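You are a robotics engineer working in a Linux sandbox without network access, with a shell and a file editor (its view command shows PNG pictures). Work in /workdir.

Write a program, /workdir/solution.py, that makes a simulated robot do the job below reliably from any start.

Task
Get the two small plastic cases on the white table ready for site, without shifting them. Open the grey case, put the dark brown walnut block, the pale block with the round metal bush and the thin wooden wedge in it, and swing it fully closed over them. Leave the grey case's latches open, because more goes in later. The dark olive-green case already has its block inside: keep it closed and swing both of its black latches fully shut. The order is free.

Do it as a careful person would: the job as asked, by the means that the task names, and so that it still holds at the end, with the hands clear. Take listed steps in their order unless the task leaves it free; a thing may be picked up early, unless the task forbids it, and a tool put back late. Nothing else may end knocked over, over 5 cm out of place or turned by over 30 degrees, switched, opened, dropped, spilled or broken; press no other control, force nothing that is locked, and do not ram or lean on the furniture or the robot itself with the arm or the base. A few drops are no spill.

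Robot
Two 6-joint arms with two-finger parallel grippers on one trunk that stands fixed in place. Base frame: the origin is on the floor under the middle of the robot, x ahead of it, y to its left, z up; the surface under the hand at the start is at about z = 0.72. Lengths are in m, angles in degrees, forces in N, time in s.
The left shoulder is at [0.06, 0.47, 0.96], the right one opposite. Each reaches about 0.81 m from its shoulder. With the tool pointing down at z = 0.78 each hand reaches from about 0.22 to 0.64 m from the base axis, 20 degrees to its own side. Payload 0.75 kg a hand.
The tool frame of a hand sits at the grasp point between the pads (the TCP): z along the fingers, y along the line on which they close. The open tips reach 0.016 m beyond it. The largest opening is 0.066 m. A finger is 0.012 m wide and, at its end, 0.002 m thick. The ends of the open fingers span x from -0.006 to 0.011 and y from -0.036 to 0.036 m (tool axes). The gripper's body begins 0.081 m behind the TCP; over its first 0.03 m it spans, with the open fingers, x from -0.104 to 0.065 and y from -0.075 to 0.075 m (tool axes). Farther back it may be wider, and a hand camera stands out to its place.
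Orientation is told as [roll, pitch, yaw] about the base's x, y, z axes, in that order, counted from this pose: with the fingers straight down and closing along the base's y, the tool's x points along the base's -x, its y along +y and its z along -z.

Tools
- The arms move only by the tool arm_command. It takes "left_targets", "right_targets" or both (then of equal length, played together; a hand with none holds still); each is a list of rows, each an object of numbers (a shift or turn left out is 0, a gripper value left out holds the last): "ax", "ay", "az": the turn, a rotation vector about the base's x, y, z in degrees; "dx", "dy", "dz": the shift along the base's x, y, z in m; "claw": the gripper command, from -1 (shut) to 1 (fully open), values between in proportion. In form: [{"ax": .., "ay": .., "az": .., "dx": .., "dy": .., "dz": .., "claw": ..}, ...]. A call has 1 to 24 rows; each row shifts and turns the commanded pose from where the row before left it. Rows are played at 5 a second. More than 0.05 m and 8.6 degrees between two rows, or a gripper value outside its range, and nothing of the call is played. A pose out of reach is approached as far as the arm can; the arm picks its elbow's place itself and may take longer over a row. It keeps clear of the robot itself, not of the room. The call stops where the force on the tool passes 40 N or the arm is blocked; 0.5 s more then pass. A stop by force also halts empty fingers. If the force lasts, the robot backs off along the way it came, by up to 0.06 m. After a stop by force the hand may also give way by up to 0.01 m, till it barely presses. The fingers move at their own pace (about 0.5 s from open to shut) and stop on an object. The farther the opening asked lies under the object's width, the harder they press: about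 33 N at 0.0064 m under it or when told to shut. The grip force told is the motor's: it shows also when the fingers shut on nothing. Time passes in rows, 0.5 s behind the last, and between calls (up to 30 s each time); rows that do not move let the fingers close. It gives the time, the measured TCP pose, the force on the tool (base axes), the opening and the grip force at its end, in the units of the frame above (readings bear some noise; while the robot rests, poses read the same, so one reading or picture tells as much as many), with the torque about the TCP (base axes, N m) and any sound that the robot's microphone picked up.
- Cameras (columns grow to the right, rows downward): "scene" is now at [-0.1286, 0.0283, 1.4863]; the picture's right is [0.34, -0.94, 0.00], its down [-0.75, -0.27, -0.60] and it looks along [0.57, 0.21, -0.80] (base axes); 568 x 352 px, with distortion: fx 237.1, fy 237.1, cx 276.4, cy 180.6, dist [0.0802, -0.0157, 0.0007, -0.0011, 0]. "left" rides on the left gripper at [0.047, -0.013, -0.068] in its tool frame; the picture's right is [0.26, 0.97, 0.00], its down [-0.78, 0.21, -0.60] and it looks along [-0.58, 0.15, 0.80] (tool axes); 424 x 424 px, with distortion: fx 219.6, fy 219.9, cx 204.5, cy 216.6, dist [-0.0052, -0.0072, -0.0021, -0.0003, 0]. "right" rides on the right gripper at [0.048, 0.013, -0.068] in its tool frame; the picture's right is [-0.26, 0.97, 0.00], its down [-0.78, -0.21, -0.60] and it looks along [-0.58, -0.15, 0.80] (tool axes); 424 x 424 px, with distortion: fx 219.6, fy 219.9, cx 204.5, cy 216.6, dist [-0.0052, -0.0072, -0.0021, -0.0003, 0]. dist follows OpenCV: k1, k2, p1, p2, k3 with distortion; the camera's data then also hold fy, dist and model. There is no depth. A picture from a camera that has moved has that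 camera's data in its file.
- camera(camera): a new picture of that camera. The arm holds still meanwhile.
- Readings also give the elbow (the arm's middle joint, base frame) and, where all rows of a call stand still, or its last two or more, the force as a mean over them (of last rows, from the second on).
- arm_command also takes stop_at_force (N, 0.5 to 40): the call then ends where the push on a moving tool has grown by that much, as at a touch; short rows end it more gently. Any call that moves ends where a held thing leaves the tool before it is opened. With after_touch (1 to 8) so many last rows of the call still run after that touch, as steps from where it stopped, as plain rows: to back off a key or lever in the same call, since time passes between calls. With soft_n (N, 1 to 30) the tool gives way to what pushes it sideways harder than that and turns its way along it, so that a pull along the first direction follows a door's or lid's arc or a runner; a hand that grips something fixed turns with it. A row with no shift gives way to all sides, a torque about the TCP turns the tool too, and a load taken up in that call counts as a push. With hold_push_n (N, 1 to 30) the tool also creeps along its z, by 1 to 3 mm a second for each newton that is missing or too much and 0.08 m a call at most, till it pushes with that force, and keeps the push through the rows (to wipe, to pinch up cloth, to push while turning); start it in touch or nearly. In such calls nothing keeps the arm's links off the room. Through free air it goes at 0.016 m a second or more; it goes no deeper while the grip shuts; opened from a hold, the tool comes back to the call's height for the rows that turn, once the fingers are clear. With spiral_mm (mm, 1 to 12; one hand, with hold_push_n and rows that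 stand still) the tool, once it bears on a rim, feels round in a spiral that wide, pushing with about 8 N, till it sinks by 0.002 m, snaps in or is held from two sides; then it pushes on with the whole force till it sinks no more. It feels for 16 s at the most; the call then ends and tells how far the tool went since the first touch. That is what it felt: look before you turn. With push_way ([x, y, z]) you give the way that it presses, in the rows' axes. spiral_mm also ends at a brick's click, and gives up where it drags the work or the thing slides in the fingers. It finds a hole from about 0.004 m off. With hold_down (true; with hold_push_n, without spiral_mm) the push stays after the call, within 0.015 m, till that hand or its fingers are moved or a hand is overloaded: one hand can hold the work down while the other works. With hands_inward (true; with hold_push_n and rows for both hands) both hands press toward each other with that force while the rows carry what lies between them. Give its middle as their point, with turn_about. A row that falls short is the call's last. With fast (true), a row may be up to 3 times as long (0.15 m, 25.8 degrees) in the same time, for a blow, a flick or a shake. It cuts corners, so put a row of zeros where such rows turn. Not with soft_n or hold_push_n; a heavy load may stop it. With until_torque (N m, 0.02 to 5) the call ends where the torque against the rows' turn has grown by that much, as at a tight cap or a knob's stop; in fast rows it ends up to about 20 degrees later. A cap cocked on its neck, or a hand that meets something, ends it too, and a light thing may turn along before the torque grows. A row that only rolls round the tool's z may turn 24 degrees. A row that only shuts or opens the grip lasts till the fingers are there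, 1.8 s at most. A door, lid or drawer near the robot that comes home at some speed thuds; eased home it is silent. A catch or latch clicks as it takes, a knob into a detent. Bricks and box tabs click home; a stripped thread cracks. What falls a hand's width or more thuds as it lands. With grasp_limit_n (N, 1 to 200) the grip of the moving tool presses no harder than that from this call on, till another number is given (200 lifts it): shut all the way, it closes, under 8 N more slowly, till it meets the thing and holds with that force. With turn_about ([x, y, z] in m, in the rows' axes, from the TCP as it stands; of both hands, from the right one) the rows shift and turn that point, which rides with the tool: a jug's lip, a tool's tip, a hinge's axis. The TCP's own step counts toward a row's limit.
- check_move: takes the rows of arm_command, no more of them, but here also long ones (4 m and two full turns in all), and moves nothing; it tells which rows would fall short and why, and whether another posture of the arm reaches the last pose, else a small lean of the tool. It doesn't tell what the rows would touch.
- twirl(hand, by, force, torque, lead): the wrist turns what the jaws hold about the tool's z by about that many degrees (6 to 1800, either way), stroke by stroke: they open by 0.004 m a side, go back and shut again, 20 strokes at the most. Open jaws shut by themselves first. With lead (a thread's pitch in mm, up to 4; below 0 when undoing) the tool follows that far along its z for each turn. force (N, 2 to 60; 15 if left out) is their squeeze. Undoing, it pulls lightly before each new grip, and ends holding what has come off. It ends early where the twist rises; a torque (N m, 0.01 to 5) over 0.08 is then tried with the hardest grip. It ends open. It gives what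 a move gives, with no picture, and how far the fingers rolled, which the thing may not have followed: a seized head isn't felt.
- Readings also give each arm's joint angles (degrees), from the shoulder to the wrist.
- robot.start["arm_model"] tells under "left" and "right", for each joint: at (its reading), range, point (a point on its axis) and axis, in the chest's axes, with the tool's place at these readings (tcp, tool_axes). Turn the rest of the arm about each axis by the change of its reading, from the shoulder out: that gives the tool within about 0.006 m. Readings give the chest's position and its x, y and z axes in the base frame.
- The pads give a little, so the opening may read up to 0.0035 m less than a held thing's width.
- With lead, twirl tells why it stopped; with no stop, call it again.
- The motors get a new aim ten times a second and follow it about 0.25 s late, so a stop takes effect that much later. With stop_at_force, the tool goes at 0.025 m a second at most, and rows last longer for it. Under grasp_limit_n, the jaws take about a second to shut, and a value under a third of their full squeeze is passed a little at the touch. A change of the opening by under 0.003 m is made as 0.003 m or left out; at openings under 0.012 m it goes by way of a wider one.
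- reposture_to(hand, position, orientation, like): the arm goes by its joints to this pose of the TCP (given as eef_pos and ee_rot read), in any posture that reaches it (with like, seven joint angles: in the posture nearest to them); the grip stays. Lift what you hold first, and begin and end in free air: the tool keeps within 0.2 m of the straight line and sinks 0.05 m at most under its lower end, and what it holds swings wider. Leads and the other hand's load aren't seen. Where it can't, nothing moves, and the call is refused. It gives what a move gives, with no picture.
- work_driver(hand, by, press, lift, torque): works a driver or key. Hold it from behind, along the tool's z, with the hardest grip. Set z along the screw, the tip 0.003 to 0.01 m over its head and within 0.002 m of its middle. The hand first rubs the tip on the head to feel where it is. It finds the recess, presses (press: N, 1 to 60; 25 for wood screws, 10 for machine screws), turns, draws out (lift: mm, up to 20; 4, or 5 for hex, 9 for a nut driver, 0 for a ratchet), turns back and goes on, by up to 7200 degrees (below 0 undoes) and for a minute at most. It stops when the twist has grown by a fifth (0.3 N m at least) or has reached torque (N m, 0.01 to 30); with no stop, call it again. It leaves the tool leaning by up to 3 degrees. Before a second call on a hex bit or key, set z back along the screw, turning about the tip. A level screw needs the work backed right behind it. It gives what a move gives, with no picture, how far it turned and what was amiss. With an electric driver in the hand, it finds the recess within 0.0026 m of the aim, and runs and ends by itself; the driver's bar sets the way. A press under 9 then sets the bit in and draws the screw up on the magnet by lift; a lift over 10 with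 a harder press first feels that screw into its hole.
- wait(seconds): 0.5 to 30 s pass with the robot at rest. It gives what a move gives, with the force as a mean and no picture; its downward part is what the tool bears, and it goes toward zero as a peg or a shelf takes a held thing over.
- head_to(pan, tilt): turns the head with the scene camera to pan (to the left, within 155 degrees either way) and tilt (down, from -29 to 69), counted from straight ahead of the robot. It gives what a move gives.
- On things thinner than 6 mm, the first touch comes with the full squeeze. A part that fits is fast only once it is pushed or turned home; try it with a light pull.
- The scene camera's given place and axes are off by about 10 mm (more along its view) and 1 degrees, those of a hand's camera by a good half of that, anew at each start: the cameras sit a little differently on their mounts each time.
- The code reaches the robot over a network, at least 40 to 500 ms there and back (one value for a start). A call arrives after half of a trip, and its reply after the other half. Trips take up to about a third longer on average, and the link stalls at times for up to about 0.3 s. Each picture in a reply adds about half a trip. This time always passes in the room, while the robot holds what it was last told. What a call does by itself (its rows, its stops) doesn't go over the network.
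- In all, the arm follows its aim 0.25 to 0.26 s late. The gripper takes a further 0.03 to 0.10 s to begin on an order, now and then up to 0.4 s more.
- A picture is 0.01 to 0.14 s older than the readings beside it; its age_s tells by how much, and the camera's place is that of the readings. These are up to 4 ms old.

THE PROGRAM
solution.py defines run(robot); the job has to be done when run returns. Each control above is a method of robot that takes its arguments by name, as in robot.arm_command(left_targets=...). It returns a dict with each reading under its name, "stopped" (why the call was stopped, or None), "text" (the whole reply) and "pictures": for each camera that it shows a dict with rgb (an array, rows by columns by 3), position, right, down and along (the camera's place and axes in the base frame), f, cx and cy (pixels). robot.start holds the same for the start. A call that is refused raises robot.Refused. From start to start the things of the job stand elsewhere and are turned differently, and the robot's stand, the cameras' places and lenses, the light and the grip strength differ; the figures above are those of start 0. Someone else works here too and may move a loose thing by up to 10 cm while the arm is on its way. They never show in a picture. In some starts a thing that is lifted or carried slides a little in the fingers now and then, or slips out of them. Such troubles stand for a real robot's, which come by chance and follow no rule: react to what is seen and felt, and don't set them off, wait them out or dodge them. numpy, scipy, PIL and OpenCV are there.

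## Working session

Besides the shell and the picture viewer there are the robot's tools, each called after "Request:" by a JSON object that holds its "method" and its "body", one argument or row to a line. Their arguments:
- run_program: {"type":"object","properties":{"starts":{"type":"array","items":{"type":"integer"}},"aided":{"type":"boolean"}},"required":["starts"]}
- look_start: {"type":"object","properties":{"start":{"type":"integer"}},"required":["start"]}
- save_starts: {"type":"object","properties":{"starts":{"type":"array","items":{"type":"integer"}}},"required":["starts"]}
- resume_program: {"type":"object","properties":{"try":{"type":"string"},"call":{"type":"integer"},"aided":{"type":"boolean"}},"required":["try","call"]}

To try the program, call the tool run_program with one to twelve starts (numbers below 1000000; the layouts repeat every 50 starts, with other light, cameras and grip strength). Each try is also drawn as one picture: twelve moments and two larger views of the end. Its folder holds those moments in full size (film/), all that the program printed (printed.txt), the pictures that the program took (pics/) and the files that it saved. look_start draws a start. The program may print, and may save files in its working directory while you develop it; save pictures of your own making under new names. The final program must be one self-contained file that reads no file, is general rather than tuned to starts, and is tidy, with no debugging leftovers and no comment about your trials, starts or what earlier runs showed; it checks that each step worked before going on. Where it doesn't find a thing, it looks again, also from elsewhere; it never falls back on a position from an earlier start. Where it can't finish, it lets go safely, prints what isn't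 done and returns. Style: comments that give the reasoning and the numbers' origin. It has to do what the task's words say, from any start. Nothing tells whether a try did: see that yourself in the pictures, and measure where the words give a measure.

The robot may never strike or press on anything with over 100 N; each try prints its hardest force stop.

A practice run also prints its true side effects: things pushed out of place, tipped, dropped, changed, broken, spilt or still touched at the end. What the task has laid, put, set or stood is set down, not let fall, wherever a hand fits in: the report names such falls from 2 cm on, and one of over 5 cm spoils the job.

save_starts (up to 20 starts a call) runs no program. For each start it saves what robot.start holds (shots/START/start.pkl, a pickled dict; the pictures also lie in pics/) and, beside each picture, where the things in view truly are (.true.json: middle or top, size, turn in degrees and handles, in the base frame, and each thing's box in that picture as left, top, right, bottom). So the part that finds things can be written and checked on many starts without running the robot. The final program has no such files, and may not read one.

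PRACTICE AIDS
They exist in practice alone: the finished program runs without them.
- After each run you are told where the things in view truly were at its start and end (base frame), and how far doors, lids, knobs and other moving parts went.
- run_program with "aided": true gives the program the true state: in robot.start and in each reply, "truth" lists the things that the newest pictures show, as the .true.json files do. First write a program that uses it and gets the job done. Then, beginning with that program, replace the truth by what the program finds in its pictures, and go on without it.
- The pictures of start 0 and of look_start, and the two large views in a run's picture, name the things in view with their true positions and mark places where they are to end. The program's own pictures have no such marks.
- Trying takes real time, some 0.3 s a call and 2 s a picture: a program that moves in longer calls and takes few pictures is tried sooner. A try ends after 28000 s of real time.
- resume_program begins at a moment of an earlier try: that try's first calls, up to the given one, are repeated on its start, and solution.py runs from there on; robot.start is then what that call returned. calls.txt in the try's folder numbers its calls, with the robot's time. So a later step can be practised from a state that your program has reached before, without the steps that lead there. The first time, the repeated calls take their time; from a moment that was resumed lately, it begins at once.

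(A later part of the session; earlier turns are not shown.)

Request:
{"method": "run_program", "body": {
  "starts": [1000,1005,1011,1017,1022,1028,1033,1039,1043,1048]
}}

```text
start 1000: the program ran to its end; ended at 356 s after 210 calls; force stops 0; side effects: none; picture: runs/049_start1000/film.png
truly, at the start (base frame, m): rough walnut block middle [0.409, 0.458, 0.74], turned -28.0 degrees; bushed block middle [0.309, 0.268, 0.741], turned 85.0 degrees; left latch middle [0.374, 0.03, 0.804], turned to 70.0 degrees (shut 0.0, open 70.0); right latch middle [0.374, -0.111, 0.804], turned to 70.0 degrees (shut 0.0, open 70.0); oak wedge middle [0.303, 0.121, 0.729], turned 101.0 degrees; left latch middle [0.364, 0.324, 0.765], turned to 70.0 degrees (shut 0.0, open 70.0); brass bush middle [0.308, 0.268, 0.765], slid to 0.0 (shut 0.0, open 0.016); pull jig case lid middle [0.537, 0.255, 0.815], turned to -0.0 degrees (shut 0.0, open 105.0); right latch middle [0.365, 0.183, 0.765], turned to 70.0 degrees (shut 0.0, open 70.0); hinge jig case lid middle [0.548, -0.04, 0.854], turned to -0.0 degrees (shut 0.0, open 105.0); pull jig case middle [0.519, 0.255, 0.757], turned -90.0 degrees; shop rag middle [0.468, 0.201, 0.721], its own corners [[0.613, 0.09, 0.721], [0.572, 0.345, 0.721], [0.332, 0.31, 0.721], [0.373, 0.054, 0.721]], 100% lying open; nut driver middle [0.335, 0.629, 0.853], turned 90.0 degrees; hinge jig case middle [0.529, -0.04, 0.776], turned -90.0 degrees
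truly, at the end (base frame, m): left latch middle [0.401, 0.03, 0.825], turned to 0.1 degrees (shut 0.0, open 70.0); right latch middle [0.401, -0.111, 0.824], turned to 0.0 degrees (shut 0.0, open 70.0); left latch middle [0.364, 0.322, 0.765], turned to 70.0 degrees (shut 0.0, open 70.0); nut driver middle [0.335, 0.629, 0.853], turned 90.0 degrees; right latch middle [0.366, 0.182, 0.765], turned to 70.0 degrees (shut 0.0, open 70.0); pull jig case lid middle [0.538, 0.254, 0.815], turned to -0.0 degrees (shut 0.0, open 105.0); pull jig case middle [0.52, 0.254, 0.757], turned -89.0 degrees; shop rag middle [0.468, 0.201, 0.721], its own corners [[0.613, 0.09, 0.721], [0.572, 0.345, 0.721], [0.332, 0.31, 0.721], [0.373, 0.054, 0.721]], 100% lying open; hinge jig case lid middle [0.548, -0.04, 0.854], turned to -0.0 degrees (shut 0.0, open 105.0)
truly, parts that move: left latch turns from 0 (shut) to 70 (open) degrees: 70 at the start, 0.1 to 70 on the way, 0.1 at the end; right latch turns from 0 (shut) to 70 (open) degrees: 70 at the start, 0 to 70 on the way, 0 at the end; left latch turns from 0 (shut) to 70 (open) degrees: 70 at the start, 70 to 70 on the way, 70 at the end; brass bush slides from 0 (shut) to 16 (open) mm: 0 at the start, 0 to 0 on the way, 0 at the end; pull jig case lid turns from 0 (shut) to 105 (open) degrees: -0 at the start, -0 to 82.4 on the way, -0 at the end; right latch turns from 0 (shut) to 70 (open) degrees: 70 at the start, 70 to 70 on the way, 70 at the end; hinge jig case lid turns from 0 (shut) to 105 (open) degrees: -0 at the start, -0 to -0 on the way, -0 at the end; right latch turns from 0 (shut) to 70 (open) degrees: 70 at the start, 70 to 70 on the way, 70 at the end
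Done.

start 1005: the program ran to its end; ended at 457 s after 255 calls; force stops 0; side effects: none; picture: runs/049_start1005/film.png
truly, at the start (base frame, m): rough walnut block middle [0.417, 0.458, 0.74], turned -163.0 degrees; bushed block middle [0.305, 0.3, 0.741], turned 90.0 degrees; left latch middle [0.374, 0.03, 0.804], turned to 70.0 degrees (shut 0.0, open 70.0); right latch middle [0.374, -0.111, 0.804], turned to 70.0 degrees (shut 0.0, open 70.0); oak wedge middle [0.3, 0.14, 0.729], turned 90.0 degrees; hinge jig case lid middle [0.548, -0.04, 0.854], turned to -0.0 degrees (shut 0.0, open 105.0); hinge jig case middle [0.529, -0.04, 0.776], turned -90.0 degrees; right latch middle [0.365, 0.183, 0.765], turned to 70.0 degrees (shut 0.0, open 70.0); brass bush middle [0.304, 0.3, 0.765], slid to 0.0 (shut 0.0, open 0.016); left latch middle [0.364, 0.324, 0.765], turned to 70.0 degrees (shut 0.0, open 70.0); pull jig case lid middle [0.537, 0.255, 0.815], turned to -0.0 degrees (shut 0.0, open 105.0); shop rag middle [0.468, 0.201, 0.721], its own corners [[0.614, 0.09, 0.721], [0.572, 0.345, 0.721], [0.332, 0.31, 0.721], [0.373, 0.054, 0.721]], 100% lying open; pull jig case middle [0.519, 0.255, 0.757], turned -90.0 degrees; nut driver middle [0.335, 0.629, 0.853], turned 90.0 degrees
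truly, at the end (base frame, m): left latch middle [0.401, 0.03, 0.825], turned to 0.1 degrees (shut 0.0, open 70.0); right latch middle [0.401, -0.111, 0.824], turned to 0.1 degrees (shut 0.0, open 70.0); left latch middle [0.361, 0.329, 0.765], turned to 70.0 degrees (shut 0.0, open 70.0); nut driver middle [0.335, 0.629, 0.853], turned 90.0 degrees; right latch middle [0.359, 0.188, 0.765], turned to 70.0 degrees (shut 0.0, open 70.0); pull jig case lid middle [0.533, 0.256, 0.815], turned to -0.0 degrees (shut 0.0, open 105.0); pull jig case middle [0.515, 0.256, 0.757], turned -91.0 degrees; shop rag middle [0.468, 0.201, 0.721], its own corners [[0.614, 0.09, 0.721], [0.572, 0.345, 0.721], [0.332, 0.31, 0.721], [0.373, 0.054, 0.721]], 100% lying open; hinge jig case lid middle [0.548, -0.04, 0.854], turned to -0.0 degrees (shut 0.0, open 105.0)
truly, parts that move: left latch turns from 0 (shut) to 70 (open) degrees: 70 at the start, 0.1 to 70 on the way, 0.1 at the end; right latch turns from 0 (shut) to 70 (open) degrees: 70 at the start, 0.1 to 70 on the way, 0.1 at the end; hinge jig case lid turns from 0 (shut) to 105 (open) degrees: -0 at the start, -0 to -0 on the way, -0 at the end; right latch turns from 0 (shut) to 70 (open) degrees: 70 at the start, 70 to 70 on the way, 70 at the end; brass bush slides from 0 (shut) to 16 (open) mm: 0 at the start, 0 to 0 on the way, 0 at the end; left latch turns from 0 (shut) to 70 (open) degrees: 70 at the start, 70 to 70 on the way, 70 at the end; pull jig case lid turns from 0 (shut) to 105 (open) degrees: -0 at the start, -0 to 81.3 on the way, -0 at the end; right latch turns from 0 (shut) to 70 (open) degrees: 70 at the start, 70 to 70 on the way, 70 at the end
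A step failed: the left arm was stopped: stopped in row 10 (left hand): the held thing left the tool; the commanded pose is now the measured one.
Done.

start 1011: the program ran to its end; ended at 362 s after 196 calls; force stops 0; side effects: none; picture: runs/049_start1011/film.png
truly, at the start (base frame, m): rough walnut block middle [0.388, 0.403, 0.74], turned 32.0 degrees; bushed block middle [0.301, 0.197, 0.741], turned -119.0 degrees; left latch middle [0.374, -0.02, 0.804], turned to 70.0 degrees (shut 0.0, open 70.0); right latch middle [0.374, -0.161, 0.804], turned to 70.0 degrees (shut 0.0, open 70.0); oak wedge middle [0.3, 0.09, 0.729], turned 90.0 degrees; pull jig case lid middle [0.537, 0.205, 0.815], turned to -0.0 degrees (shut 0.0, open 105.0); left latch middle [0.363, 0.274, 0.765], turned to 70.0 degrees (shut 0.0, open 70.0); right latch middle [0.364, 0.133, 0.765], turned to 70.0 degrees (shut 0.0, open 70.0); brass bush middle [0.301, 0.197, 0.765], slid to 0.0 (shut 0.0, open 0.016); hinge jig case lid middle [0.548, -0.09, 0.854], turned to -0.0 degrees (shut 0.0, open 105.0); pull jig case middle [0.519, 0.205, 0.757], turned -90.0 degrees; shop rag middle [0.468, 0.151, 0.721], its own corners [[0.614, 0.04, 0.721], [0.572, 0.295, 0.721], [0.332, 0.26, 0.721], [0.373, 0.004, 0.721]], 100% lying open; hinge jig case middle [0.529, -0.09, 0.776], turned -90.0 degrees; nut driver middle [0.335, 0.579, 0.853], turned 90.0 degrees; battery pack middle [0.712, 0.26, 0.758], turned 90.0 degrees
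truly, at the end (base frame, m): left latch middle [0.401, -0.02, 0.825], turned to 0.1 degrees (shut 0.0, open 70.0); right latch middle [0.401, -0.161, 0.824], turned to 0.0 degrees (shut 0.0, open 70.0); nut driver middle [0.335, 0.579, 0.853], turned 90.0 degrees; left latch middle [0.362, 0.273, 0.765], turned to 70.0 degrees (shut 0.0, open 70.0); right latch middle [0.364, 0.133, 0.765], turned to 70.0 degrees (shut 0.0, open 70.0); pull jig case lid middle [0.536, 0.204, 0.815], turned to -0.0 degrees (shut 0.0, open 105.0); hinge jig case lid middle [0.548, -0.09, 0.854], turned to -0.0 degrees (shut 0.0, open 105.0); pull jig case middle [0.518, 0.204, 0.757], turned -90.0 degrees; shop rag middle [0.468, 0.151, 0.721], its own corners [[0.614, 0.04, 0.721], [0.572, 0.295, 0.721], [0.332, 0.26, 0.721], [0.373, 0.004, 0.721]], 100% lying open; tool tote middle [0.399, 0.711, 0.888], turned 90.0 degrees; screwdriver middle [0.421, 0.712, 0.74], turned 90.0 degrees; hinge jig case middle [0.529, -0.09, 0.776], turned -90.0 degrees; plywood strip middle [0.583, 0.593, 0.765], turned 95.0 degrees
truly, parts that move: left latch turns from 0 (shut) to 70 (open) degrees: 70 at the start, 0.1 to 70 on the way, 0.1 at the end; right latch turns from 0 (shut) to 70 (open) degrees: 70 at the start, 0 to 70 on the way, 0 at the end; pull jig case lid turns from 0 (shut) to 105 (open) degrees: -0 at the start, -0 to 81.7 on the way, -0 at the end; left latch turns from 0 (shut) to 70 (open) degrees: 70 at the start, 70 to 70 on the way, 70 at the end; right latch turns from 0 (shut) to 70 (open) degrees: 70 at the start, 70 to 70 on the way, 70 at the end; brass bush slides from 0 (shut) to 16 (open) mm: 0 at the start, 0 to 0 on the way, 0 at the end; hinge jig case lid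 turns from 0 (shut) to 105 (open) degrees: -0 at the start, -0 to -0 on the way, -0 at the end; right latch turns from 0 (shut) to 70 (open) degrees: 70 at the start, 70 to 70 on the way, 70 at the end
Done.

start 1017: the program ran to its end; ended at 433 s after 246 calls; force stops 0; side effects: none; picture: runs/049_start1017/film.png
truly, at the start (base frame, m): rough walnut block middle [0.454, 0.409, 0.74], turned 95.0 degrees; bushed block middle [0.313, 0.37, 0.74], turned -71.0 degrees; left latch middle [0.374, -0.02, 0.804], turned to 70.0 degrees (shut 0.0, open 70.0); right latch middle [0.374, -0.16, 0.804], turned to 70.0 degrees (shut 0.0, open 70.0); oak wedge middle [0.3, 0.09, 0.729], turned 90.0 degrees; hinge jig case lid middle [0.548, -0.09, 0.854], turned to -0.0 degrees (shut 0.0, open 105.0); pull jig case lid middle [0.537, 0.205, 0.815], turned to -0.0 degrees (shut 0.0, open 105.0); hinge jig case middle [0.529, -0.09, 0.776], turned -90.0 degrees; left latch middle [0.363, 0.274, 0.765], turned to 70.0 degrees (shut 0.0, open 70.0); right latch middle [0.364, 0.133, 0.765], turned to 70.0 degrees (shut 0.0, open 70.0); brass bush middle [0.313, 0.37, 0.765], slid to 0.0 (shut 0.0, open 0.016); nut driver middle [0.44, 0.579, 0.853], turned 90.0 degrees; nut driver middle [0.335, 0.579, 0.853], turned 90.0 degrees; pull jig case middle [0.519, 0.205, 0.757], turned -90.0 degrees; shop rag middle [0.468, 0.151, 0.721], its own corners [[0.613, 0.04, 0.721], [0.572, 0.295, 0.721], [0.332, 0.26, 0.721], [0.373, 0.005, 0.721]], 100% lying open; battery pack middle [0.712, 0.26, 0.758], turned 90.0 degrees
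truly, at the end (base frame, m): left latch middle [0.401, -0.02, 0.825], turned to 0.1 degrees (shut 0.0, open 70.0); right latch middle [0.401, -0.161, 0.824], turned to 0.0 degrees (shut 0.0, open 70.0); nut driver middle [0.335, 0.579, 0.853], turned 90.0 degrees; left latch middle [0.363, 0.274, 0.765], turned to 70.0 degrees (shut 0.0, open 70.0); right latch middle [0.364, 0.134, 0.765], turned to 70.0 degrees (shut 0.0, open 70.0); pull jig case lid middle [0.537, 0.205, 0.815], turned to -0.0 degrees (shut 0.0, open 105.0); pull jig case middle [0.519, 0.205, 0.757], turned -90.0 degrees; hinge jig case lid middle [0.548, -0.09, 0.854], turned to -0.0 degrees (shut 0.0, open 105.0); shop rag middle [0.468, 0.151, 0.721], its own corners [[0.613, 0.04, 0.721], [0.572, 0.295, 0.721], [0.332, 0.26, 0.721], [0.373, 0.005, 0.721]], 100% lying open; tool tote middle [0.398, 0.712, 0.888], turned 90.0 degrees; hinge jig case middle [0.529, -0.09, 0.776], turned -90.0 degrees; plywood strip middle [0.583, 0.594, 0.765], turned 95.0 degrees
truly, parts that move: left latch turns from 0 (shut) to 70 (open) degrees: 70 at the start, 0.1 to 70 on the way, 0.1 at the end; right latch turns from 0 (shut) to 70 (open) degrees: 70 at the start, 0 to 70 on the way, 0 at the end; hinge jig case lid turns from 0 (shut) to 105 (open) degrees: -0 at the start, -0 to -0 on the way, -0 at the end; pull jig case lid turns from 0 (shut) to 105 (open) degrees: -0 at the start, -0 to 81.1 on the way, -0 at the end; left latch turns from 0 (shut) to 70 (open) degrees: 70 at the start, 70 to 70 on the way, 70 at the end; right latch turns from 0 (shut) to 70 (open) degrees: 70 at the start, 70 to 70 on the way, 70 at the end; brass bush slides from 0 (shut) to 16 (open) mm: 0 at the start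, 0 to 0 on the way, 0 at the end; right latch turns from 0 (shut) to 70 (open) degrees: 26.3 at the start, 0.1 to 26.3 on the way, 0.1 at the end
A step failed: the walnut block doesn't show where it was.
Done.

start 1022: the program ran to its end; ended at 431 s after 245 calls; force stops 0; side effects: none; picture: runs/049_start1022/film.png
truly, at the start (base frame, m): rough walnut block middle [0.419, 0.353, 0.74], turned -129.0 degrees; bushed block middle [0.351, 0.193, 0.741], turned 114.0 degrees; left latch middle [0.424, -0.07, 0.804], turned to 70.0 degrees (shut 0.0, open 70.0); right latch middle [0.424, -0.211, 0.804], turned to 70.0 degrees (shut 0.0, open 70.0); oak wedge middle [0.35, 0.04, 0.729], turned 90.0 degrees; brass bush middle [0.35, 0.192, 0.765], slid to 0.0 (shut 0.0, open 0.016); right latch middle [0.414, 0.083, 0.765], turned to 70.0 degrees (shut 0.0, open 70.0); left latch middle [0.413, 0.224, 0.765], turned to 70.0 degrees (shut 0.0, open 70.0); hinge jig case lid middle [0.598, -0.14, 0.854], turned to -0.0 degrees (shut 0.0, open 105.0); pull jig case lid middle [0.587, 0.155, 0.815], turned to -0.0 degrees (shut 0.0, open 105.0); hinge jig case middle [0.579, -0.14, 0.776], turned -90.0 degrees; shop rag middle [0.518, 0.101, 0.721], its own corners [[0.664, -0.01, 0.721], [0.622, 0.245, 0.721], [0.382, 0.21, 0.721], [0.423, -0.046, 0.721]], 100% lying open; pull jig case middle [0.569, 0.155, 0.757], turned -90.0 degrees; nut driver middle [0.385, 0.529, 0.853], turned 90.0 degrees
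truly, at the end (base frame, m): left latch middle [0.451, -0.07, 0.825], turned to 0.1 degrees (shut 0.0, open 70.0); right latch middle [0.451, -0.211, 0.824], turned to 0.0 degrees (shut 0.0, open 70.0); nut driver middle [0.385, 0.529, 0.853], turned 90.0 degrees; left latch middle [0.413, 0.221, 0.765], turned to 70.0 degrees (shut 0.0, open 70.0); hinge jig case lid middle [0.598, -0.14, 0.854], turned to -0.0 degrees (shut 0.0, open 105.0); right latch middle [0.415, 0.08, 0.765], turned to 70.0 degrees (shut 0.0, open 70.0); tool tote middle [0.449, 0.661, 0.888], turned 90.0 degrees; pull jig case lid middle [0.588, 0.153, 0.815], turned to -0.0 degrees (shut 0.0, open 105.0); screwdriver middle [0.503, 0.662, 0.74], turned 90.0 degrees; hinge jig case middle [0.579, -0.14, 0.776], turned -90.0 degrees; pull jig case middle [0.569, 0.153, 0.757], turned -89.0 degrees
truly, parts that move: left latch turns from 0 (shut) to 70 (open) degrees: 70 at the start, 0.1 to 70 on the way, 0.1 at the end; right latch turns from 0 (shut) to 70 (open) degrees: 70 at the start, 0 to 70 on the way, 0 at the end; brass bush slides from 0 (shut) to 16 (open) mm: 0 at the start, 0 to 0 on the way, 0 at the end; right latch turns from 0 (shut) to 70 (open) degrees: 70 at the start, 70 to 70 on the way, 70 at the end; left latch turns from 0 (shut) to 70 (open) degrees: 70 at the start, 70 to 70 on the way, 70 at the end; hinge jig case lid turns from 0 (shut) to 105 (open) degrees: -0 at the start, -0 to -0 on the way, -0 at the end; pull jig case lid turns from 0 (shut) to 105 (open) degrees: -0 at the start, -0 to 81.4 on the way, -0 at the end; right latch turns from 0 (shut) to 70 (open) degrees: 70 at the start, 70 to 70 on the way, 70 at the end
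A step failed: the left arm was stopped: stopped in row 6 (left hand): the held thing left the tool; the commanded pose is now the measured one.
Done.

start 1028: the program ran to its end; ended at 409 s after 216 calls; force stops 0; side effects: none; picture: runs/049_start1028/film.png
truly, at the start (base frame, m): rough walnut block middle [0.434, 0.398, 0.74], turned 25.0 degrees; bushed block middle [0.305, 0.184, 0.741], turned -175.0 degrees; left latch middle [0.374, -0.02, 0.804], turned to 70.0 degrees (shut 0.0, open 70.0); right latch middle [0.374, -0.161, 0.804], turned to 70.0 degrees (shut 0.0, open 70.0); oak wedge middle [0.306, 0.049, 0.729], turned 79.0 degrees; brass bush middle [0.305, 0.184, 0.766], slid to 0.0 (shut 0.0, open 0.016); hinge jig case lid middle [0.548, -0.09, 0.854], turned to -0.0 degrees (shut 0.0, open 105.0); right latch middle [0.364, 0.133, 0.765], turned to 70.0 degrees (shut 0.0, open 70.0); left latch middle [0.363, 0.274, 0.765], turned to 70.0 degrees (shut 0.0, open 70.0); hinge jig case middle [0.529, -0.09, 0.776], turned -90.0 degrees; pull jig case lid middle [0.537, 0.205, 0.815], turned to -0.0 degrees (shut 0.0, open 105.0); shop rag middle [0.468, 0.151, 0.721], its own corners [[0.614, 0.04, 0.721], [0.572, 0.295, 0.721], [0.332, 0.26, 0.721], [0.373, 0.004, 0.721]], 100% lying open; pull jig case middle [0.519, 0.205, 0.757], turned -90.0 degrees
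truly, at the end (base frame, m): left latch middle [0.401, -0.02, 0.825], turned to 0.1 degrees (shut 0.0, open 70.0); right latch middle [0.401, -0.161, 0.824], turned to 0.0 degrees (shut 0.0, open 70.0); nut driver middle [0.335, 0.579, 0.853], turned 90.0 degrees; left latch middle [0.362, 0.278, 0.765], turned to 70.0 degrees (shut 0.0, open 70.0); right latch middle [0.36, 0.137, 0.765], turned to 70.0 degrees (shut 0.0, open 70.0); pull jig case lid middle [0.535, 0.205, 0.815], turned to -0.0 degrees (shut 0.0, open 105.0); hinge jig case lid middle [0.548, -0.09, 0.854], turned to -0.0 degrees (shut 0.0, open 105.0); pull jig case middle [0.516, 0.205, 0.757], turned -91.0 degrees; shop rag middle [0.468, 0.151, 0.721], its own corners [[0.614, 0.04, 0.721], [0.572, 0.295, 0.721], [0.332, 0.26, 0.721], [0.373, 0.004, 0.721]], 100% lying open; tool tote middle [0.399, 0.711, 0.888], turned 90.0 degrees; hinge jig case middle [0.529, -0.09, 0.776], turned -90.0 degrees; screwdriver middle [0.421, 0.712, 0.74], turned 90.0 degrees; screwdriver middle [0.453, 0.712, 0.74], turned 90.0 degrees; plywood strip middle [0.583, 0.593, 0.765], turned 95.0 degrees
truly, parts that move: left latch turns from 0 (shut) to 70 (open) degrees: 70 at the start, 0.1 to 70 on the way, 0.1 at the end; right latch turns from 0 (shut) to 70 (open) degrees: 70 at the start, 0 to 70 on the way, 0 at the end; brass bush slides from 0 (shut) to 16 (open) mm: 0 at the start, 0 to 0 on the way, 0 at the end; hinge jig case lid turns from 0 (shut) to 105 (open) degrees: -0 at the start, -0 to -0 on the way, -0 at the end; right latch turns from 0 (shut) to 70 (open) degrees: 70 at the start, 70 to 70 on the way, 70 at the end; left latch turns from 0 (shut) to 70 (open) degrees: 70 at the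 start, 70 to 70 on the way, 70 at the end; pull jig case lid turns from 0 (shut) to 105 (open) degrees: -0 at the start, -0 to 81.5 on the way, -0 at the end; right latch turns from 0 (shut) to 70 (open) degrees: 70 at the start, 70 to 70 on the way, 70 at the end
Done.

start 1033: the program ran to its end; ended at 490 s after 255 calls; force stops 0; side effects: none; picture: runs/049_start1033/film.png
truly, at the start (base frame, m): rough walnut block middle [0.36, 0.358, 0.74], turned 77.0 degrees; bushed block middle [0.356, 0.185, 0.741], turned -83.0 degrees; left latch middle [0.424, -0.07, 0.804], turned to 70.0 degrees (shut 0.0, open 70.0); right latch middle [0.424, -0.21, 0.804], turned to 70.0 degrees (shut 0.0, open 70.0); oak wedge middle [0.35, 0.04, 0.729], turned 90.0 degrees; brass bush middle [0.355, 0.185, 0.765], slid to 0.0 (shut 0.0, open 0.016); right latch middle [0.414, 0.084, 0.765], turned to 70.0 degrees (shut 0.0, open 70.0); left latch middle [0.414, 0.224, 0.765], turned to 70.0 degrees (shut 0.0, open 70.0); pull jig case lid middle [0.587, 0.155, 0.815], turned to -0.0 degrees (shut 0.0, open 105.0); shop rag middle [0.518, 0.101, 0.721], its own corners [[0.664, -0.01, 0.721], [0.622, 0.245, 0.721], [0.382, 0.21, 0.721], [0.423, -0.045, 0.721]], 100% lying open; hinge jig case lid middle [0.598, -0.14, 0.854], turned to -0.0 degrees (shut 0.0, open 105.0); pull jig case middle [0.569, 0.155, 0.757], turned -90.0 degrees; hinge jig case middle [0.579, -0.14, 0.776], turned -90.0 degrees; nut driver middle [0.385, 0.529, 0.853], turned 90.0 degrees
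truly, at the end (base frame, m): left latch middle [0.451, -0.07, 0.825], turned to 0.1 degrees (shut 0.0, open 70.0); right latch middle [0.451, -0.211, 0.824], turned to 0.0 degrees (shut 0.0, open 70.0); nut driver middle [0.385, 0.529, 0.853], turned 90.0 degrees; left latch middle [0.413, 0.223, 0.765], turned to 70.0 degrees (shut 0.0, open 70.0); hinge jig case lid middle [0.598, -0.14, 0.854], turned to -0.0 degrees (shut 0.0, open 105.0); right latch middle [0.414, 0.083, 0.765], turned to 70.0 degrees (shut 0.0, open 70.0); tool tote middle [0.448, 0.662, 0.888], turned 90.0 degrees; pull jig case lid middle [0.587, 0.154, 0.815], turned to -0.0 degrees (shut 0.0, open 105.0); screwdriver middle [0.502, 0.663, 0.74], turned 90.0 degrees; hinge jig case middle [0.58, -0.14, 0.776], turned -90.0 degrees; pull jig case middle [0.569, 0.154, 0.757], turned -90.0 degrees
truly, parts that move: left latch turns from 0 (shut) to 70 (open) degrees: 70 at the start, 0.1 to 70 on the way, 0.1 at the end; right latch turns from 0 (shut) to 70 (open) degrees: 70 at the start, 0 to 70 on the way, 0 at the end; brass bush slides from 0 (shut) to 16 (open) mm: 0 at the start, 0 to 0 on the way, 0 at the end; right latch turns from 0 (shut) to 70 (open) degrees: 70 at the start, 70 to 70 on the way, 70 at the end; left latch turns from 0 (shut) to 70 (open) degrees: 70 at the start, 70 to 70 on the way, 70 at the end; pull jig case lid turns from 0 (shut) to 105 (open) degrees: -0 at the start, -0 to 82 on the way, -0 at the end; hinge jig case lid turns from 0 (shut) to 105 (open) degrees: -0 at the start, -0 to -0 on the way, -0 at the end; right latch turns from 0 (shut) to 70 (open) degrees: 0.1 at the start, 0.1 to 0.1 on the way, 0.1 at the end
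A step failed: the left hand can't get to [0.635 0.173 0.86 ].
Done.

start 1039: the program ran to its end; ended at 375 s after 218 calls; force stops 0; side effects: none; picture: runs/049_start1039/film.png
truly, at the start (base frame, m): rough walnut block middle [0.33, 0.454, 0.74], turned 128.0 degrees; bushed block middle [0.305, 0.3, 0.741], turned 90.0 degrees; left latch middle [0.374, 0.03, 0.804], turned to 70.0 degrees (shut 0.0, open 70.0); right latch middle [0.374, -0.111, 0.804], turned to 70.0 degrees (shut 0.0, open 70.0); oak wedge middle [0.3, 0.14, 0.729], turned 90.0 degrees; hinge jig case lid middle [0.548, -0.04, 0.854], turned to -0.0 degrees (shut 0.0, open 105.0); pull jig case lid middle [0.537, 0.255, 0.815], turned to -0.0 degrees (shut 0.0, open 105.0); left latch middle [0.364, 0.324, 0.765], turned to 70.0 degrees (shut 0.0, open 70.0); hinge jig case middle [0.529, -0.04, 0.776], turned -90.0 degrees; brass bush middle [0.304, 0.3, 0.765], slid to 0.0 (shut 0.0, open 0.016); right latch middle [0.365, 0.183, 0.765], turned to 70.0 degrees (shut 0.0, open 70.0); pull jig case middle [0.519, 0.255, 0.757], turned -90.0 degrees; nut driver middle [0.335, 0.629, 0.853], turned 90.0 degrees; shop rag middle [0.468, 0.201, 0.721], its own corners [[0.614, 0.09, 0.721], [0.572, 0.345, 0.721], [0.332, 0.31, 0.721], [0.373, 0.054, 0.721]], 100% lying open; battery pack middle [0.712, 0.31, 0.758], turned 90.0 degrees; plywood strip middle [0.583, 0.643, 0.765], turned 95.0 degrees
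truly, at the end (base frame, m): left latch middle [0.401, 0.03, 0.825], turned to 0.0 degrees (shut 0.0, open 70.0); right latch middle [0.401, -0.111, 0.824], turned to 0.0 degrees (shut 0.0, open 70.0); left latch middle [0.363, 0.323, 0.765], turned to 70.0 degrees (shut 0.0, open 70.0); nut driver middle [0.335, 0.629, 0.853], turned 90.0 degrees; right latch middle [0.365, 0.182, 0.765], turned to 70.0 degrees (shut 0.0, open 70.0); pull jig case lid middle [0.537, 0.254, 0.815], turned to -0.0 degrees (shut 0.0, open 105.0); pull jig case middle [0.519, 0.254, 0.757], turned -89.0 degrees; shop rag middle [0.468, 0.201, 0.721], its own corners [[0.614, 0.09, 0.721], [0.572, 0.345, 0.721], [0.332, 0.31, 0.721], [0.373, 0.054, 0.721]], 100% lying open; hinge jig case lid middle [0.548, -0.041, 0.854], turned to -0.0 degrees (shut 0.0, open 105.0)
truly, parts that move: left latch turns from 0 (shut) to 70 (open) degrees: 70 at the start, 0 to 70 on the way, 0 at the end; right latch turns from 0 (shut) to 70 (open) degrees: 70 at the start, 0 to 70 on the way, 0 at the end; hinge jig case lid turns from 0 (shut) to 105 (open) degrees: -0 at the start, -0 to -0 on the way, -0 at the end; pull jig case lid turns from 0 (shut) to 105 (open) degrees: -0 at the start, -0 to 81 on the way, -0 at the end; left latch turns from 0 (shut) to 70 (open) degrees: 70 at the start, 70 to 70 on the way, 70 at the end; brass bush slides from 0 (shut) to 16 (open) mm: 0 at the start, 0 to 0 on the way, 0 at the end; right latch turns from 0 (shut) to 70 (open) degrees: 70 at the start, 70 to 70 on the way, 70 at the end; left latch turns from 0 (shut) to 70 (open) degrees: 5.9 at the start, 5.9 to 5.9 on the way, 5.9 at the end
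Done.

start 1043: the program ran to its end; ended at 420 s after 212 calls; force stops 0; side effects: none; picture: runs/049_start1043/film.png
truly, at the start (base frame, m): rough walnut block middle [0.356, 0.349, 0.74], turned -50.0 degrees; bushed block middle [0.355, 0.2, 0.741], turned 90.0 degrees; left latch middle [0.424, -0.07, 0.804], turned to 70.0 degrees (shut 0.0, open 70.0); right latch middle [0.424, -0.211, 0.804], turned to 70.0 degrees (shut 0.0, open 70.0); oak wedge middle [0.359, 0.044, 0.729], turned 81.0 degrees; hinge jig case lid middle [0.598, -0.14, 0.854], turned to -0.0 degrees (shut 0.0, open 105.0); right latch middle [0.415, 0.083, 0.765], turned to 70.0 degrees (shut 0.0, open 70.0); brass bush middle [0.354, 0.2, 0.765], slid to 0.0 (shut 0.0, open 0.016); hinge jig case middle [0.579, -0.14, 0.776], turned -90.0 degrees; left latch middle [0.414, 0.224, 0.765], turned to 70.0 degrees (shut 0.0, open 70.0); shop rag middle [0.518, 0.101, 0.721], its own corners [[0.664, -0.01, 0.721], [0.622, 0.245, 0.721], [0.382, 0.21, 0.721], [0.423, -0.046, 0.721]], 100% lying open; pull jig case lid middle [0.587, 0.155, 0.815], turned to -0.0 degrees (shut 0.0, open 105.0)
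truly, at the end (base frame, m): left latch middle [0.451, -0.07, 0.825], turned to 0.1 degrees (shut 0.0, open 70.0); right latch middle [0.451, -0.211, 0.824], turned to 0.0 degrees (shut 0.0, open 70.0); nut driver middle [0.385, 0.529, 0.853], turned 90.0 degrees; left latch middle [0.411, 0.222, 0.765], turned to 70.0 degrees (shut 0.0, open 70.0); right latch middle [0.414, 0.081, 0.765], turned to 70.0 degrees (shut 0.0, open 70.0); hinge jig case lid middle [0.598, -0.141, 0.854], turned to -0.0 degrees (shut 0.0, open 105.0); tool tote middle [0.449, 0.661, 0.888], turned 90.0 degrees; pull jig case lid middle [0.586, 0.155, 0.815], turned to -0.0 degrees (shut 0.0, open 105.0); screwdriver middle [0.503, 0.662, 0.74], turned 90.0 degrees; pull jig case middle [0.568, 0.154, 0.757], turned -89.0 degrees; hinge jig case middle [0.579, -0.14, 0.776], turned -90.0 degrees
truly, parts that move: left latch turns from 0 (shut) to 70 (open) degrees: 70 at the start, 0.1 to 70 on the way, 0.1 at the end; right latch turns from 0 (shut) to 70 (open) degrees: 70 at the start, 0 to 70 on the way, 0 at the end; hinge jig case lid turns from 0 (shut) to 105 (open) degrees: -0 at the start, -0 to -0 on the way, -0 at the end; right latch turns from 0 (shut) to 70 (open) degrees: 70 at the start, 70 to 70 on the way, 70 at the end; brass bush slides from 0 (shut) to 16 (open) mm: 0 at the start, 0 to 0 on the way, 0 at the end; left latch turns from 0 (shut) to 70 (open) degrees: 70 at the start, 70 to 70 on the way, 70 at the end; pull jig case lid turns from 0 (shut) to 105 (open) degrees: -0 at the start, -0 to 82.1 on the way, -0 at the end; right latch turns from 0 (shut) to 70 (open) degrees: 70 at the start, 70 to 70 on the way, 70 at the end
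Done.

start 1048: the program ran to its end; ended at 422 s after 204 calls; force stops 0; side effects: none; picture: runs/049_start1048/film.png
truly, at the start (base frame, m): rough walnut block middle [0.385, 0.384, 0.74], turned 148.0 degrees; bushed block middle [0.355, 0.21, 0.741], turned 109.0 degrees; left latch middle [0.424, -0.02, 0.804], turned to 70.0 degrees (shut 0.0, open 70.0); right latch middle [0.424, -0.161, 0.804], turned to 70.0 degrees (shut 0.0, open 70.0); oak wedge middle [0.35, 0.09, 0.729], turned 90.0 degrees; hinge jig case lid middle [0.598, -0.09, 0.854], turned to -0.0 degrees (shut 0.0, open 105.0); brass bush middle [0.354, 0.21, 0.765], slid to 0.0 (shut 0.0, open 0.016); right latch middle [0.414, 0.133, 0.765], turned to 70.0 degrees (shut 0.0, open 70.0); hinge jig case middle [0.579, -0.09, 0.776], turned -90.0 degrees; left latch middle [0.414, 0.274, 0.765], turned to 70.0 degrees (shut 0.0, open 70.0); pull jig case lid middle [0.587, 0.205, 0.815], turned to -0.0 degrees (shut 0.0, open 105.0); shop rag middle [0.518, 0.151, 0.721], its own corners [[0.664, 0.04, 0.721], [0.622, 0.295, 0.721], [0.382, 0.26, 0.721], [0.423, 0.004, 0.721]], 100% lying open; pull jig case middle [0.569, 0.205, 0.757], turned -90.0 degrees
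truly, at the end (base frame, m): left latch middle [0.449, -0.021, 0.825], turned to 0.0 degrees (shut 0.0, open 70.0); right latch middle [0.45, -0.161, 0.824], turned to 0.0 degrees (shut 0.0, open 70.0); nut driver middle [0.385, 0.579, 0.853], turned 90.0 degrees; left latch middle [0.412, 0.273, 0.765], turned to 70.0 degrees (shut 0.0, open 70.0); right latch middle [0.414, 0.132, 0.765], turned to 70.0 degrees (shut 0.0, open 70.0); pull jig case lid middle [0.586, 0.204, 0.815], turned to -0.0 degrees (shut 0.0, open 105.0); hinge jig case lid middle [0.597, -0.091, 0.854], turned to -0.0 degrees (shut 0.0, open 105.0); pull jig case middle [0.568, 0.204, 0.757], turned -89.0 degrees; shop rag middle [0.518, 0.151, 0.721], its own corners [[0.663, 0.04, 0.721], [0.622, 0.295, 0.721], [0.382, 0.26, 0.721], [0.423, 0.004, 0.721]], 100% lying open; tool tote middle [0.449, 0.711, 0.888], turned 90.0 degrees
truly, parts that move: left latch turns from 0 (shut) to 70 (open) degrees: 70 at the start, 13 to 70 on the way, 13 at the end; right latch turns from 0 (shut) to 70 (open) degrees: 70 at the start, 0 to 70 on the way, 0 at the end; hinge jig case lid turns from 0 (shut) to 105 (open) degrees: -0 at the start, -0 to -0 on the way, -0 at the end; brass bush slides from 0 (shut) to 16 (open) mm: 0 at the start, 0 to 0 on the way, 0 at the end; right latch turns from 0 (shut) to 70 (open) degrees: 70 at the start, 70 to 70 on the way, 70 at the end; left latch turns from 0 (shut) to 70 (open) degrees: 70 at the start, 70 to 70 on the way, 70 at the end; pull jig case lid turns from 0 (shut) to 105 (open) degrees: -0 at the start, -0 to 81.9 on the way, -0 at the end; left latch turns from 0 (shut) to 70 (open) degrees: 4.9 at the start, 0 to 4.9 on the way, 0 at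 the end
Done.
```

View /workdir/runs/049_start1005/film.png

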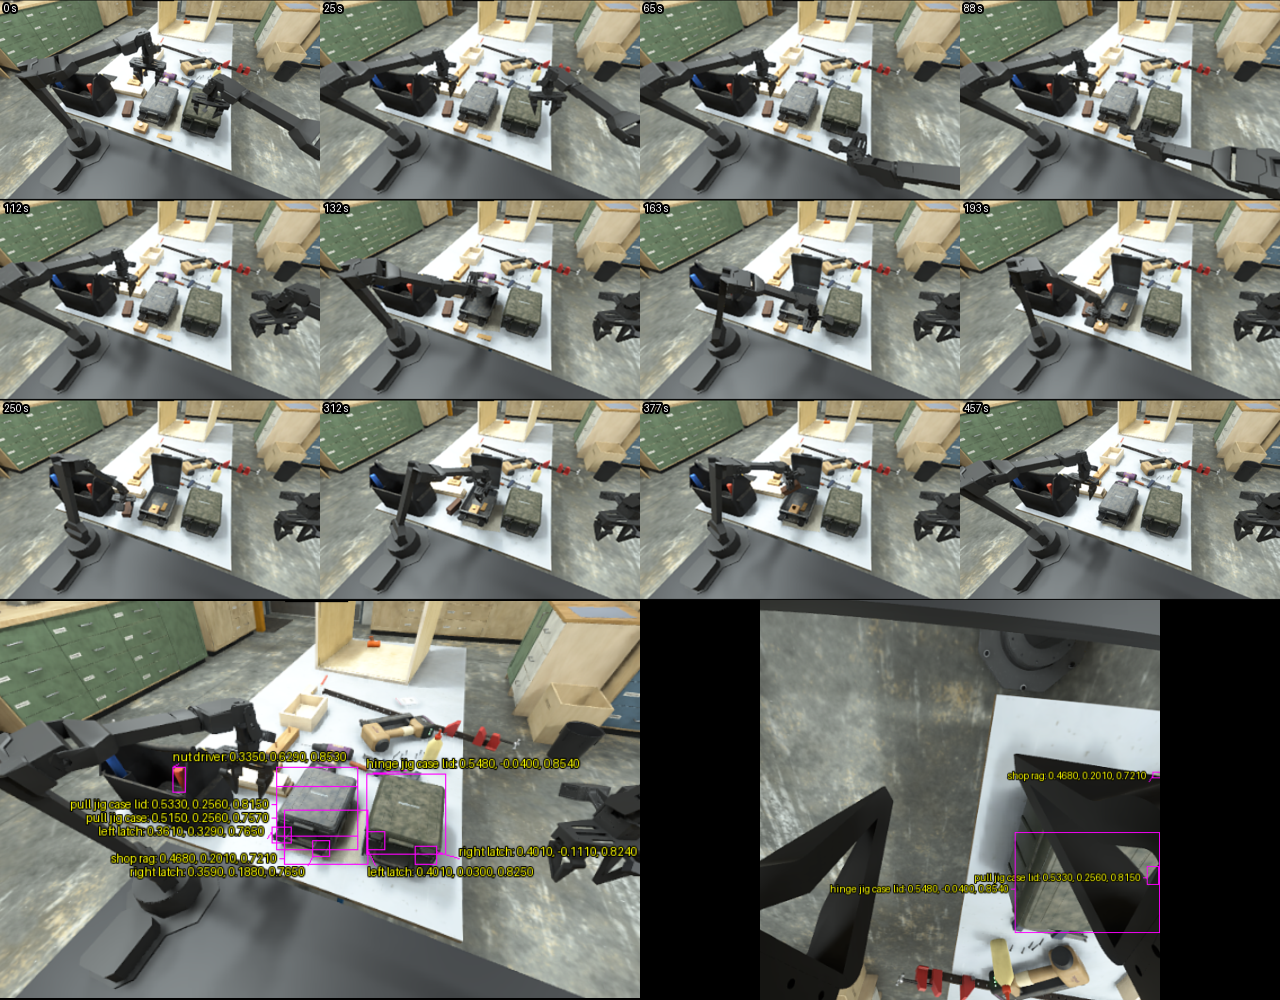

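```bash
cd /workdir && ls runs/049_start1005 && ls runs/049_start1005/pics | tail -30 && head -5 runs/049_start1005/calls.txt | cut -c1-300 && for s in 1005 1022 1017 1033; do echo == $s; grep -n -i "left the tool\|thud\|stopp" runs/049_start$s/calls.txt | cut -c1-260; done; for d in runs/049_*; do echo $d $(grep -c -i thud $d/calls.txt); done
```

```text
calls.txt
film
film.png
pics
printed.txt
solution.py
209_left.json
209_left.png
212_left.json
212_left.png
214_left.json
214_left.png
216_left.json
216_left.png
219_left.json
219_left.png
222_left.json
222_left.png
224_left.json
224_left.png
232_left.json
232_left.png
234_left.json
234_left.png
245_left.json
245_left.png
252_left.json
252_left.png
260_left.json
260_left.png
264_left.json
264_left.png
267_left.json
267_left.png
292_left.json
292_left.png
1 2.9 s arm_command
2 4.4 s arm_command
3 4.5 s camera
4 6.0 s arm_command
5 6.1 s camera
== 1005
== 1022
== 1017
== 1033
runs/049_start1000 0
runs/049_start1005 0
runs/049_start1011 0
runs/049_start1017 0
runs/049_start1022 0
runs/049_start1028 0
runs/049_start1033 0
runs/049_start1039 0
runs/049_start1043 0
runs/049_start1048 0
```

```bash
cd /workdir && cat > dev/inside.py <<'EOF'
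import sys,glob,re
from PIL import Image, ImageDraw
run=sys.argv[1]
ds=sorted(glob.glob(f'runs/{run}_start*'))
W=340
im=Image.new('RGB',(W*4,W*((len(ds)+3)//4)))
for k,d in enumerate(ds):
    ps=sorted(glob.glob(d+'/pics/*_left.png'),key=lambda p:int(re.search(r'(\d+)_left',p).group(1)))
    p=ps[-4]
    t=Image.open(p).convert('RGB').resize((W,W))
    ImageDraw.Draw(t).text((3,3),d.split('start')[1]+' '+p.split('/')[-1],fill=(255,255,0))
    im.paste(t,(W*(k%4),W*(k//4)))
im.save('dev/m1.png')
EOF
python3 dev/inside.py 049
```

```text
(no output)
```

View /workdir/dev/m1.png

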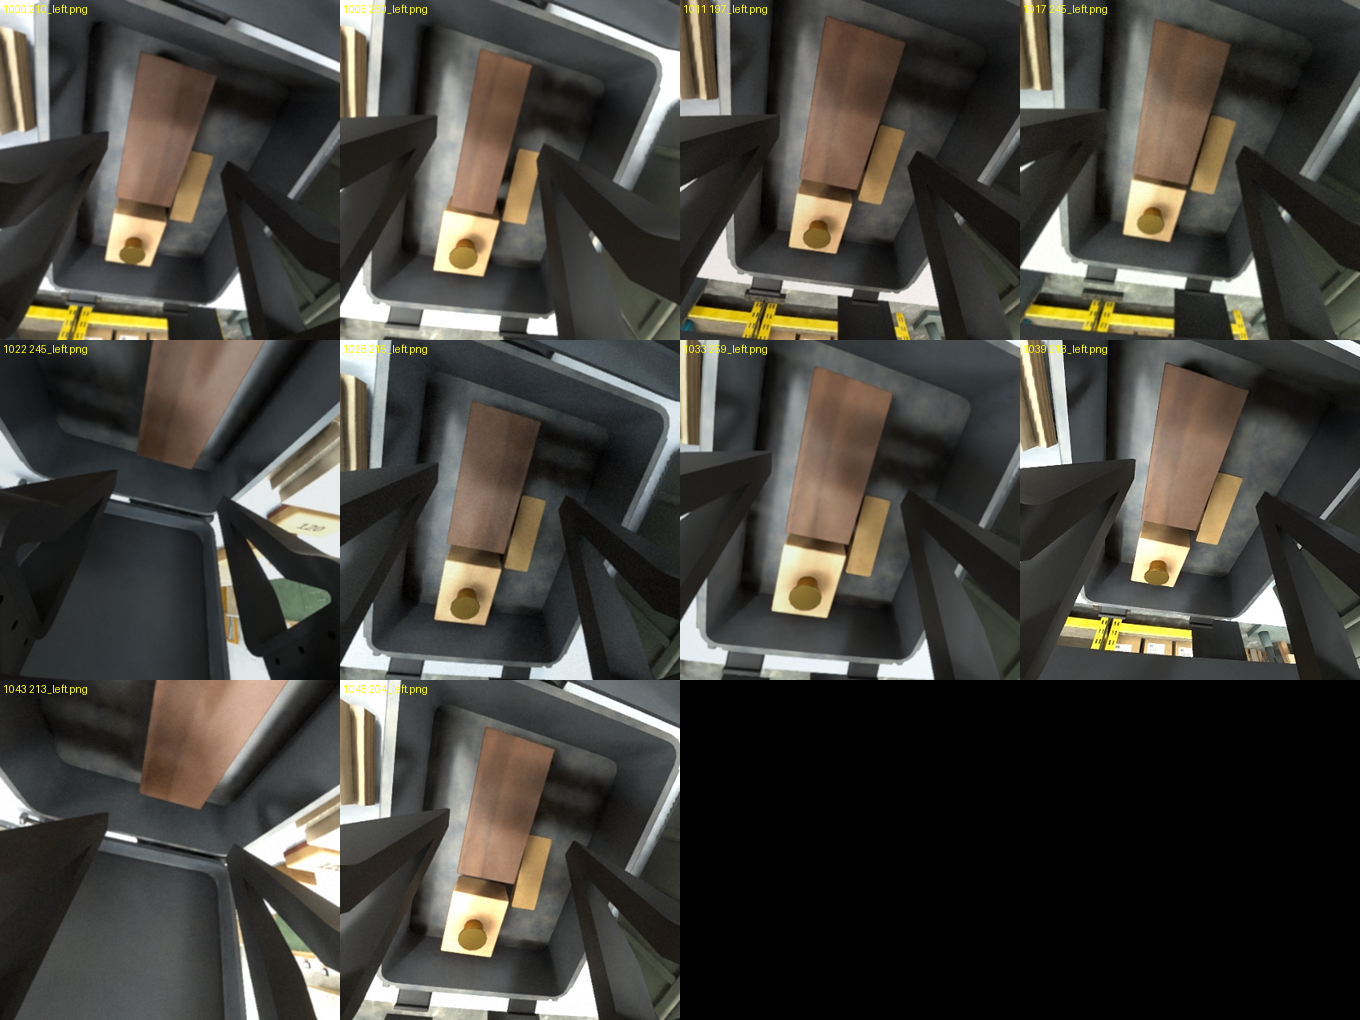

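```bash
cd /workdir && cat > dev/seq.py <<'EOF'
import sys,glob,re
from PIL import Image, ImageDraw
d=sys.argv[1]; a=int(sys.argv[2]); b=int(sys.argv[3]); out=sys.argv[4]
ps=sorted(glob.glob(d+'/pics/*_left.png'),key=lambda p:int(re.search(r'(\d+)_left',p).group(1)))
ps=[p for p in ps if a<=int(re.search(r'(\d+)_left',p).group(1))<=b]
W=200;C=7
im=Image.new('RGB',(W*C,W*((len(ps)+C-1)//C)))
for k,p in enumerate(ps):
    t=Image.open(p).convert('RGB').resize((W,W))
    ImageDraw.Draw(t).text((3,3),p.split('/')[-1],fill=(255,0,0))
    im.paste(t,(W*(k%C),W*(k//C)))
im.save(out)
EOF
python3 dev/seq.py runs/049_start1022 110 999 dev/m1.png; python3 dev/seq.py runs/049_start1043 110 999 dev/m2.png; python3 dev/seq.py runs/049_start1033 110 999 dev/m3.png; python3 dev/seq.py runs/049_start1017 110 999 dev/m4.png
```

```text
(no output)
```

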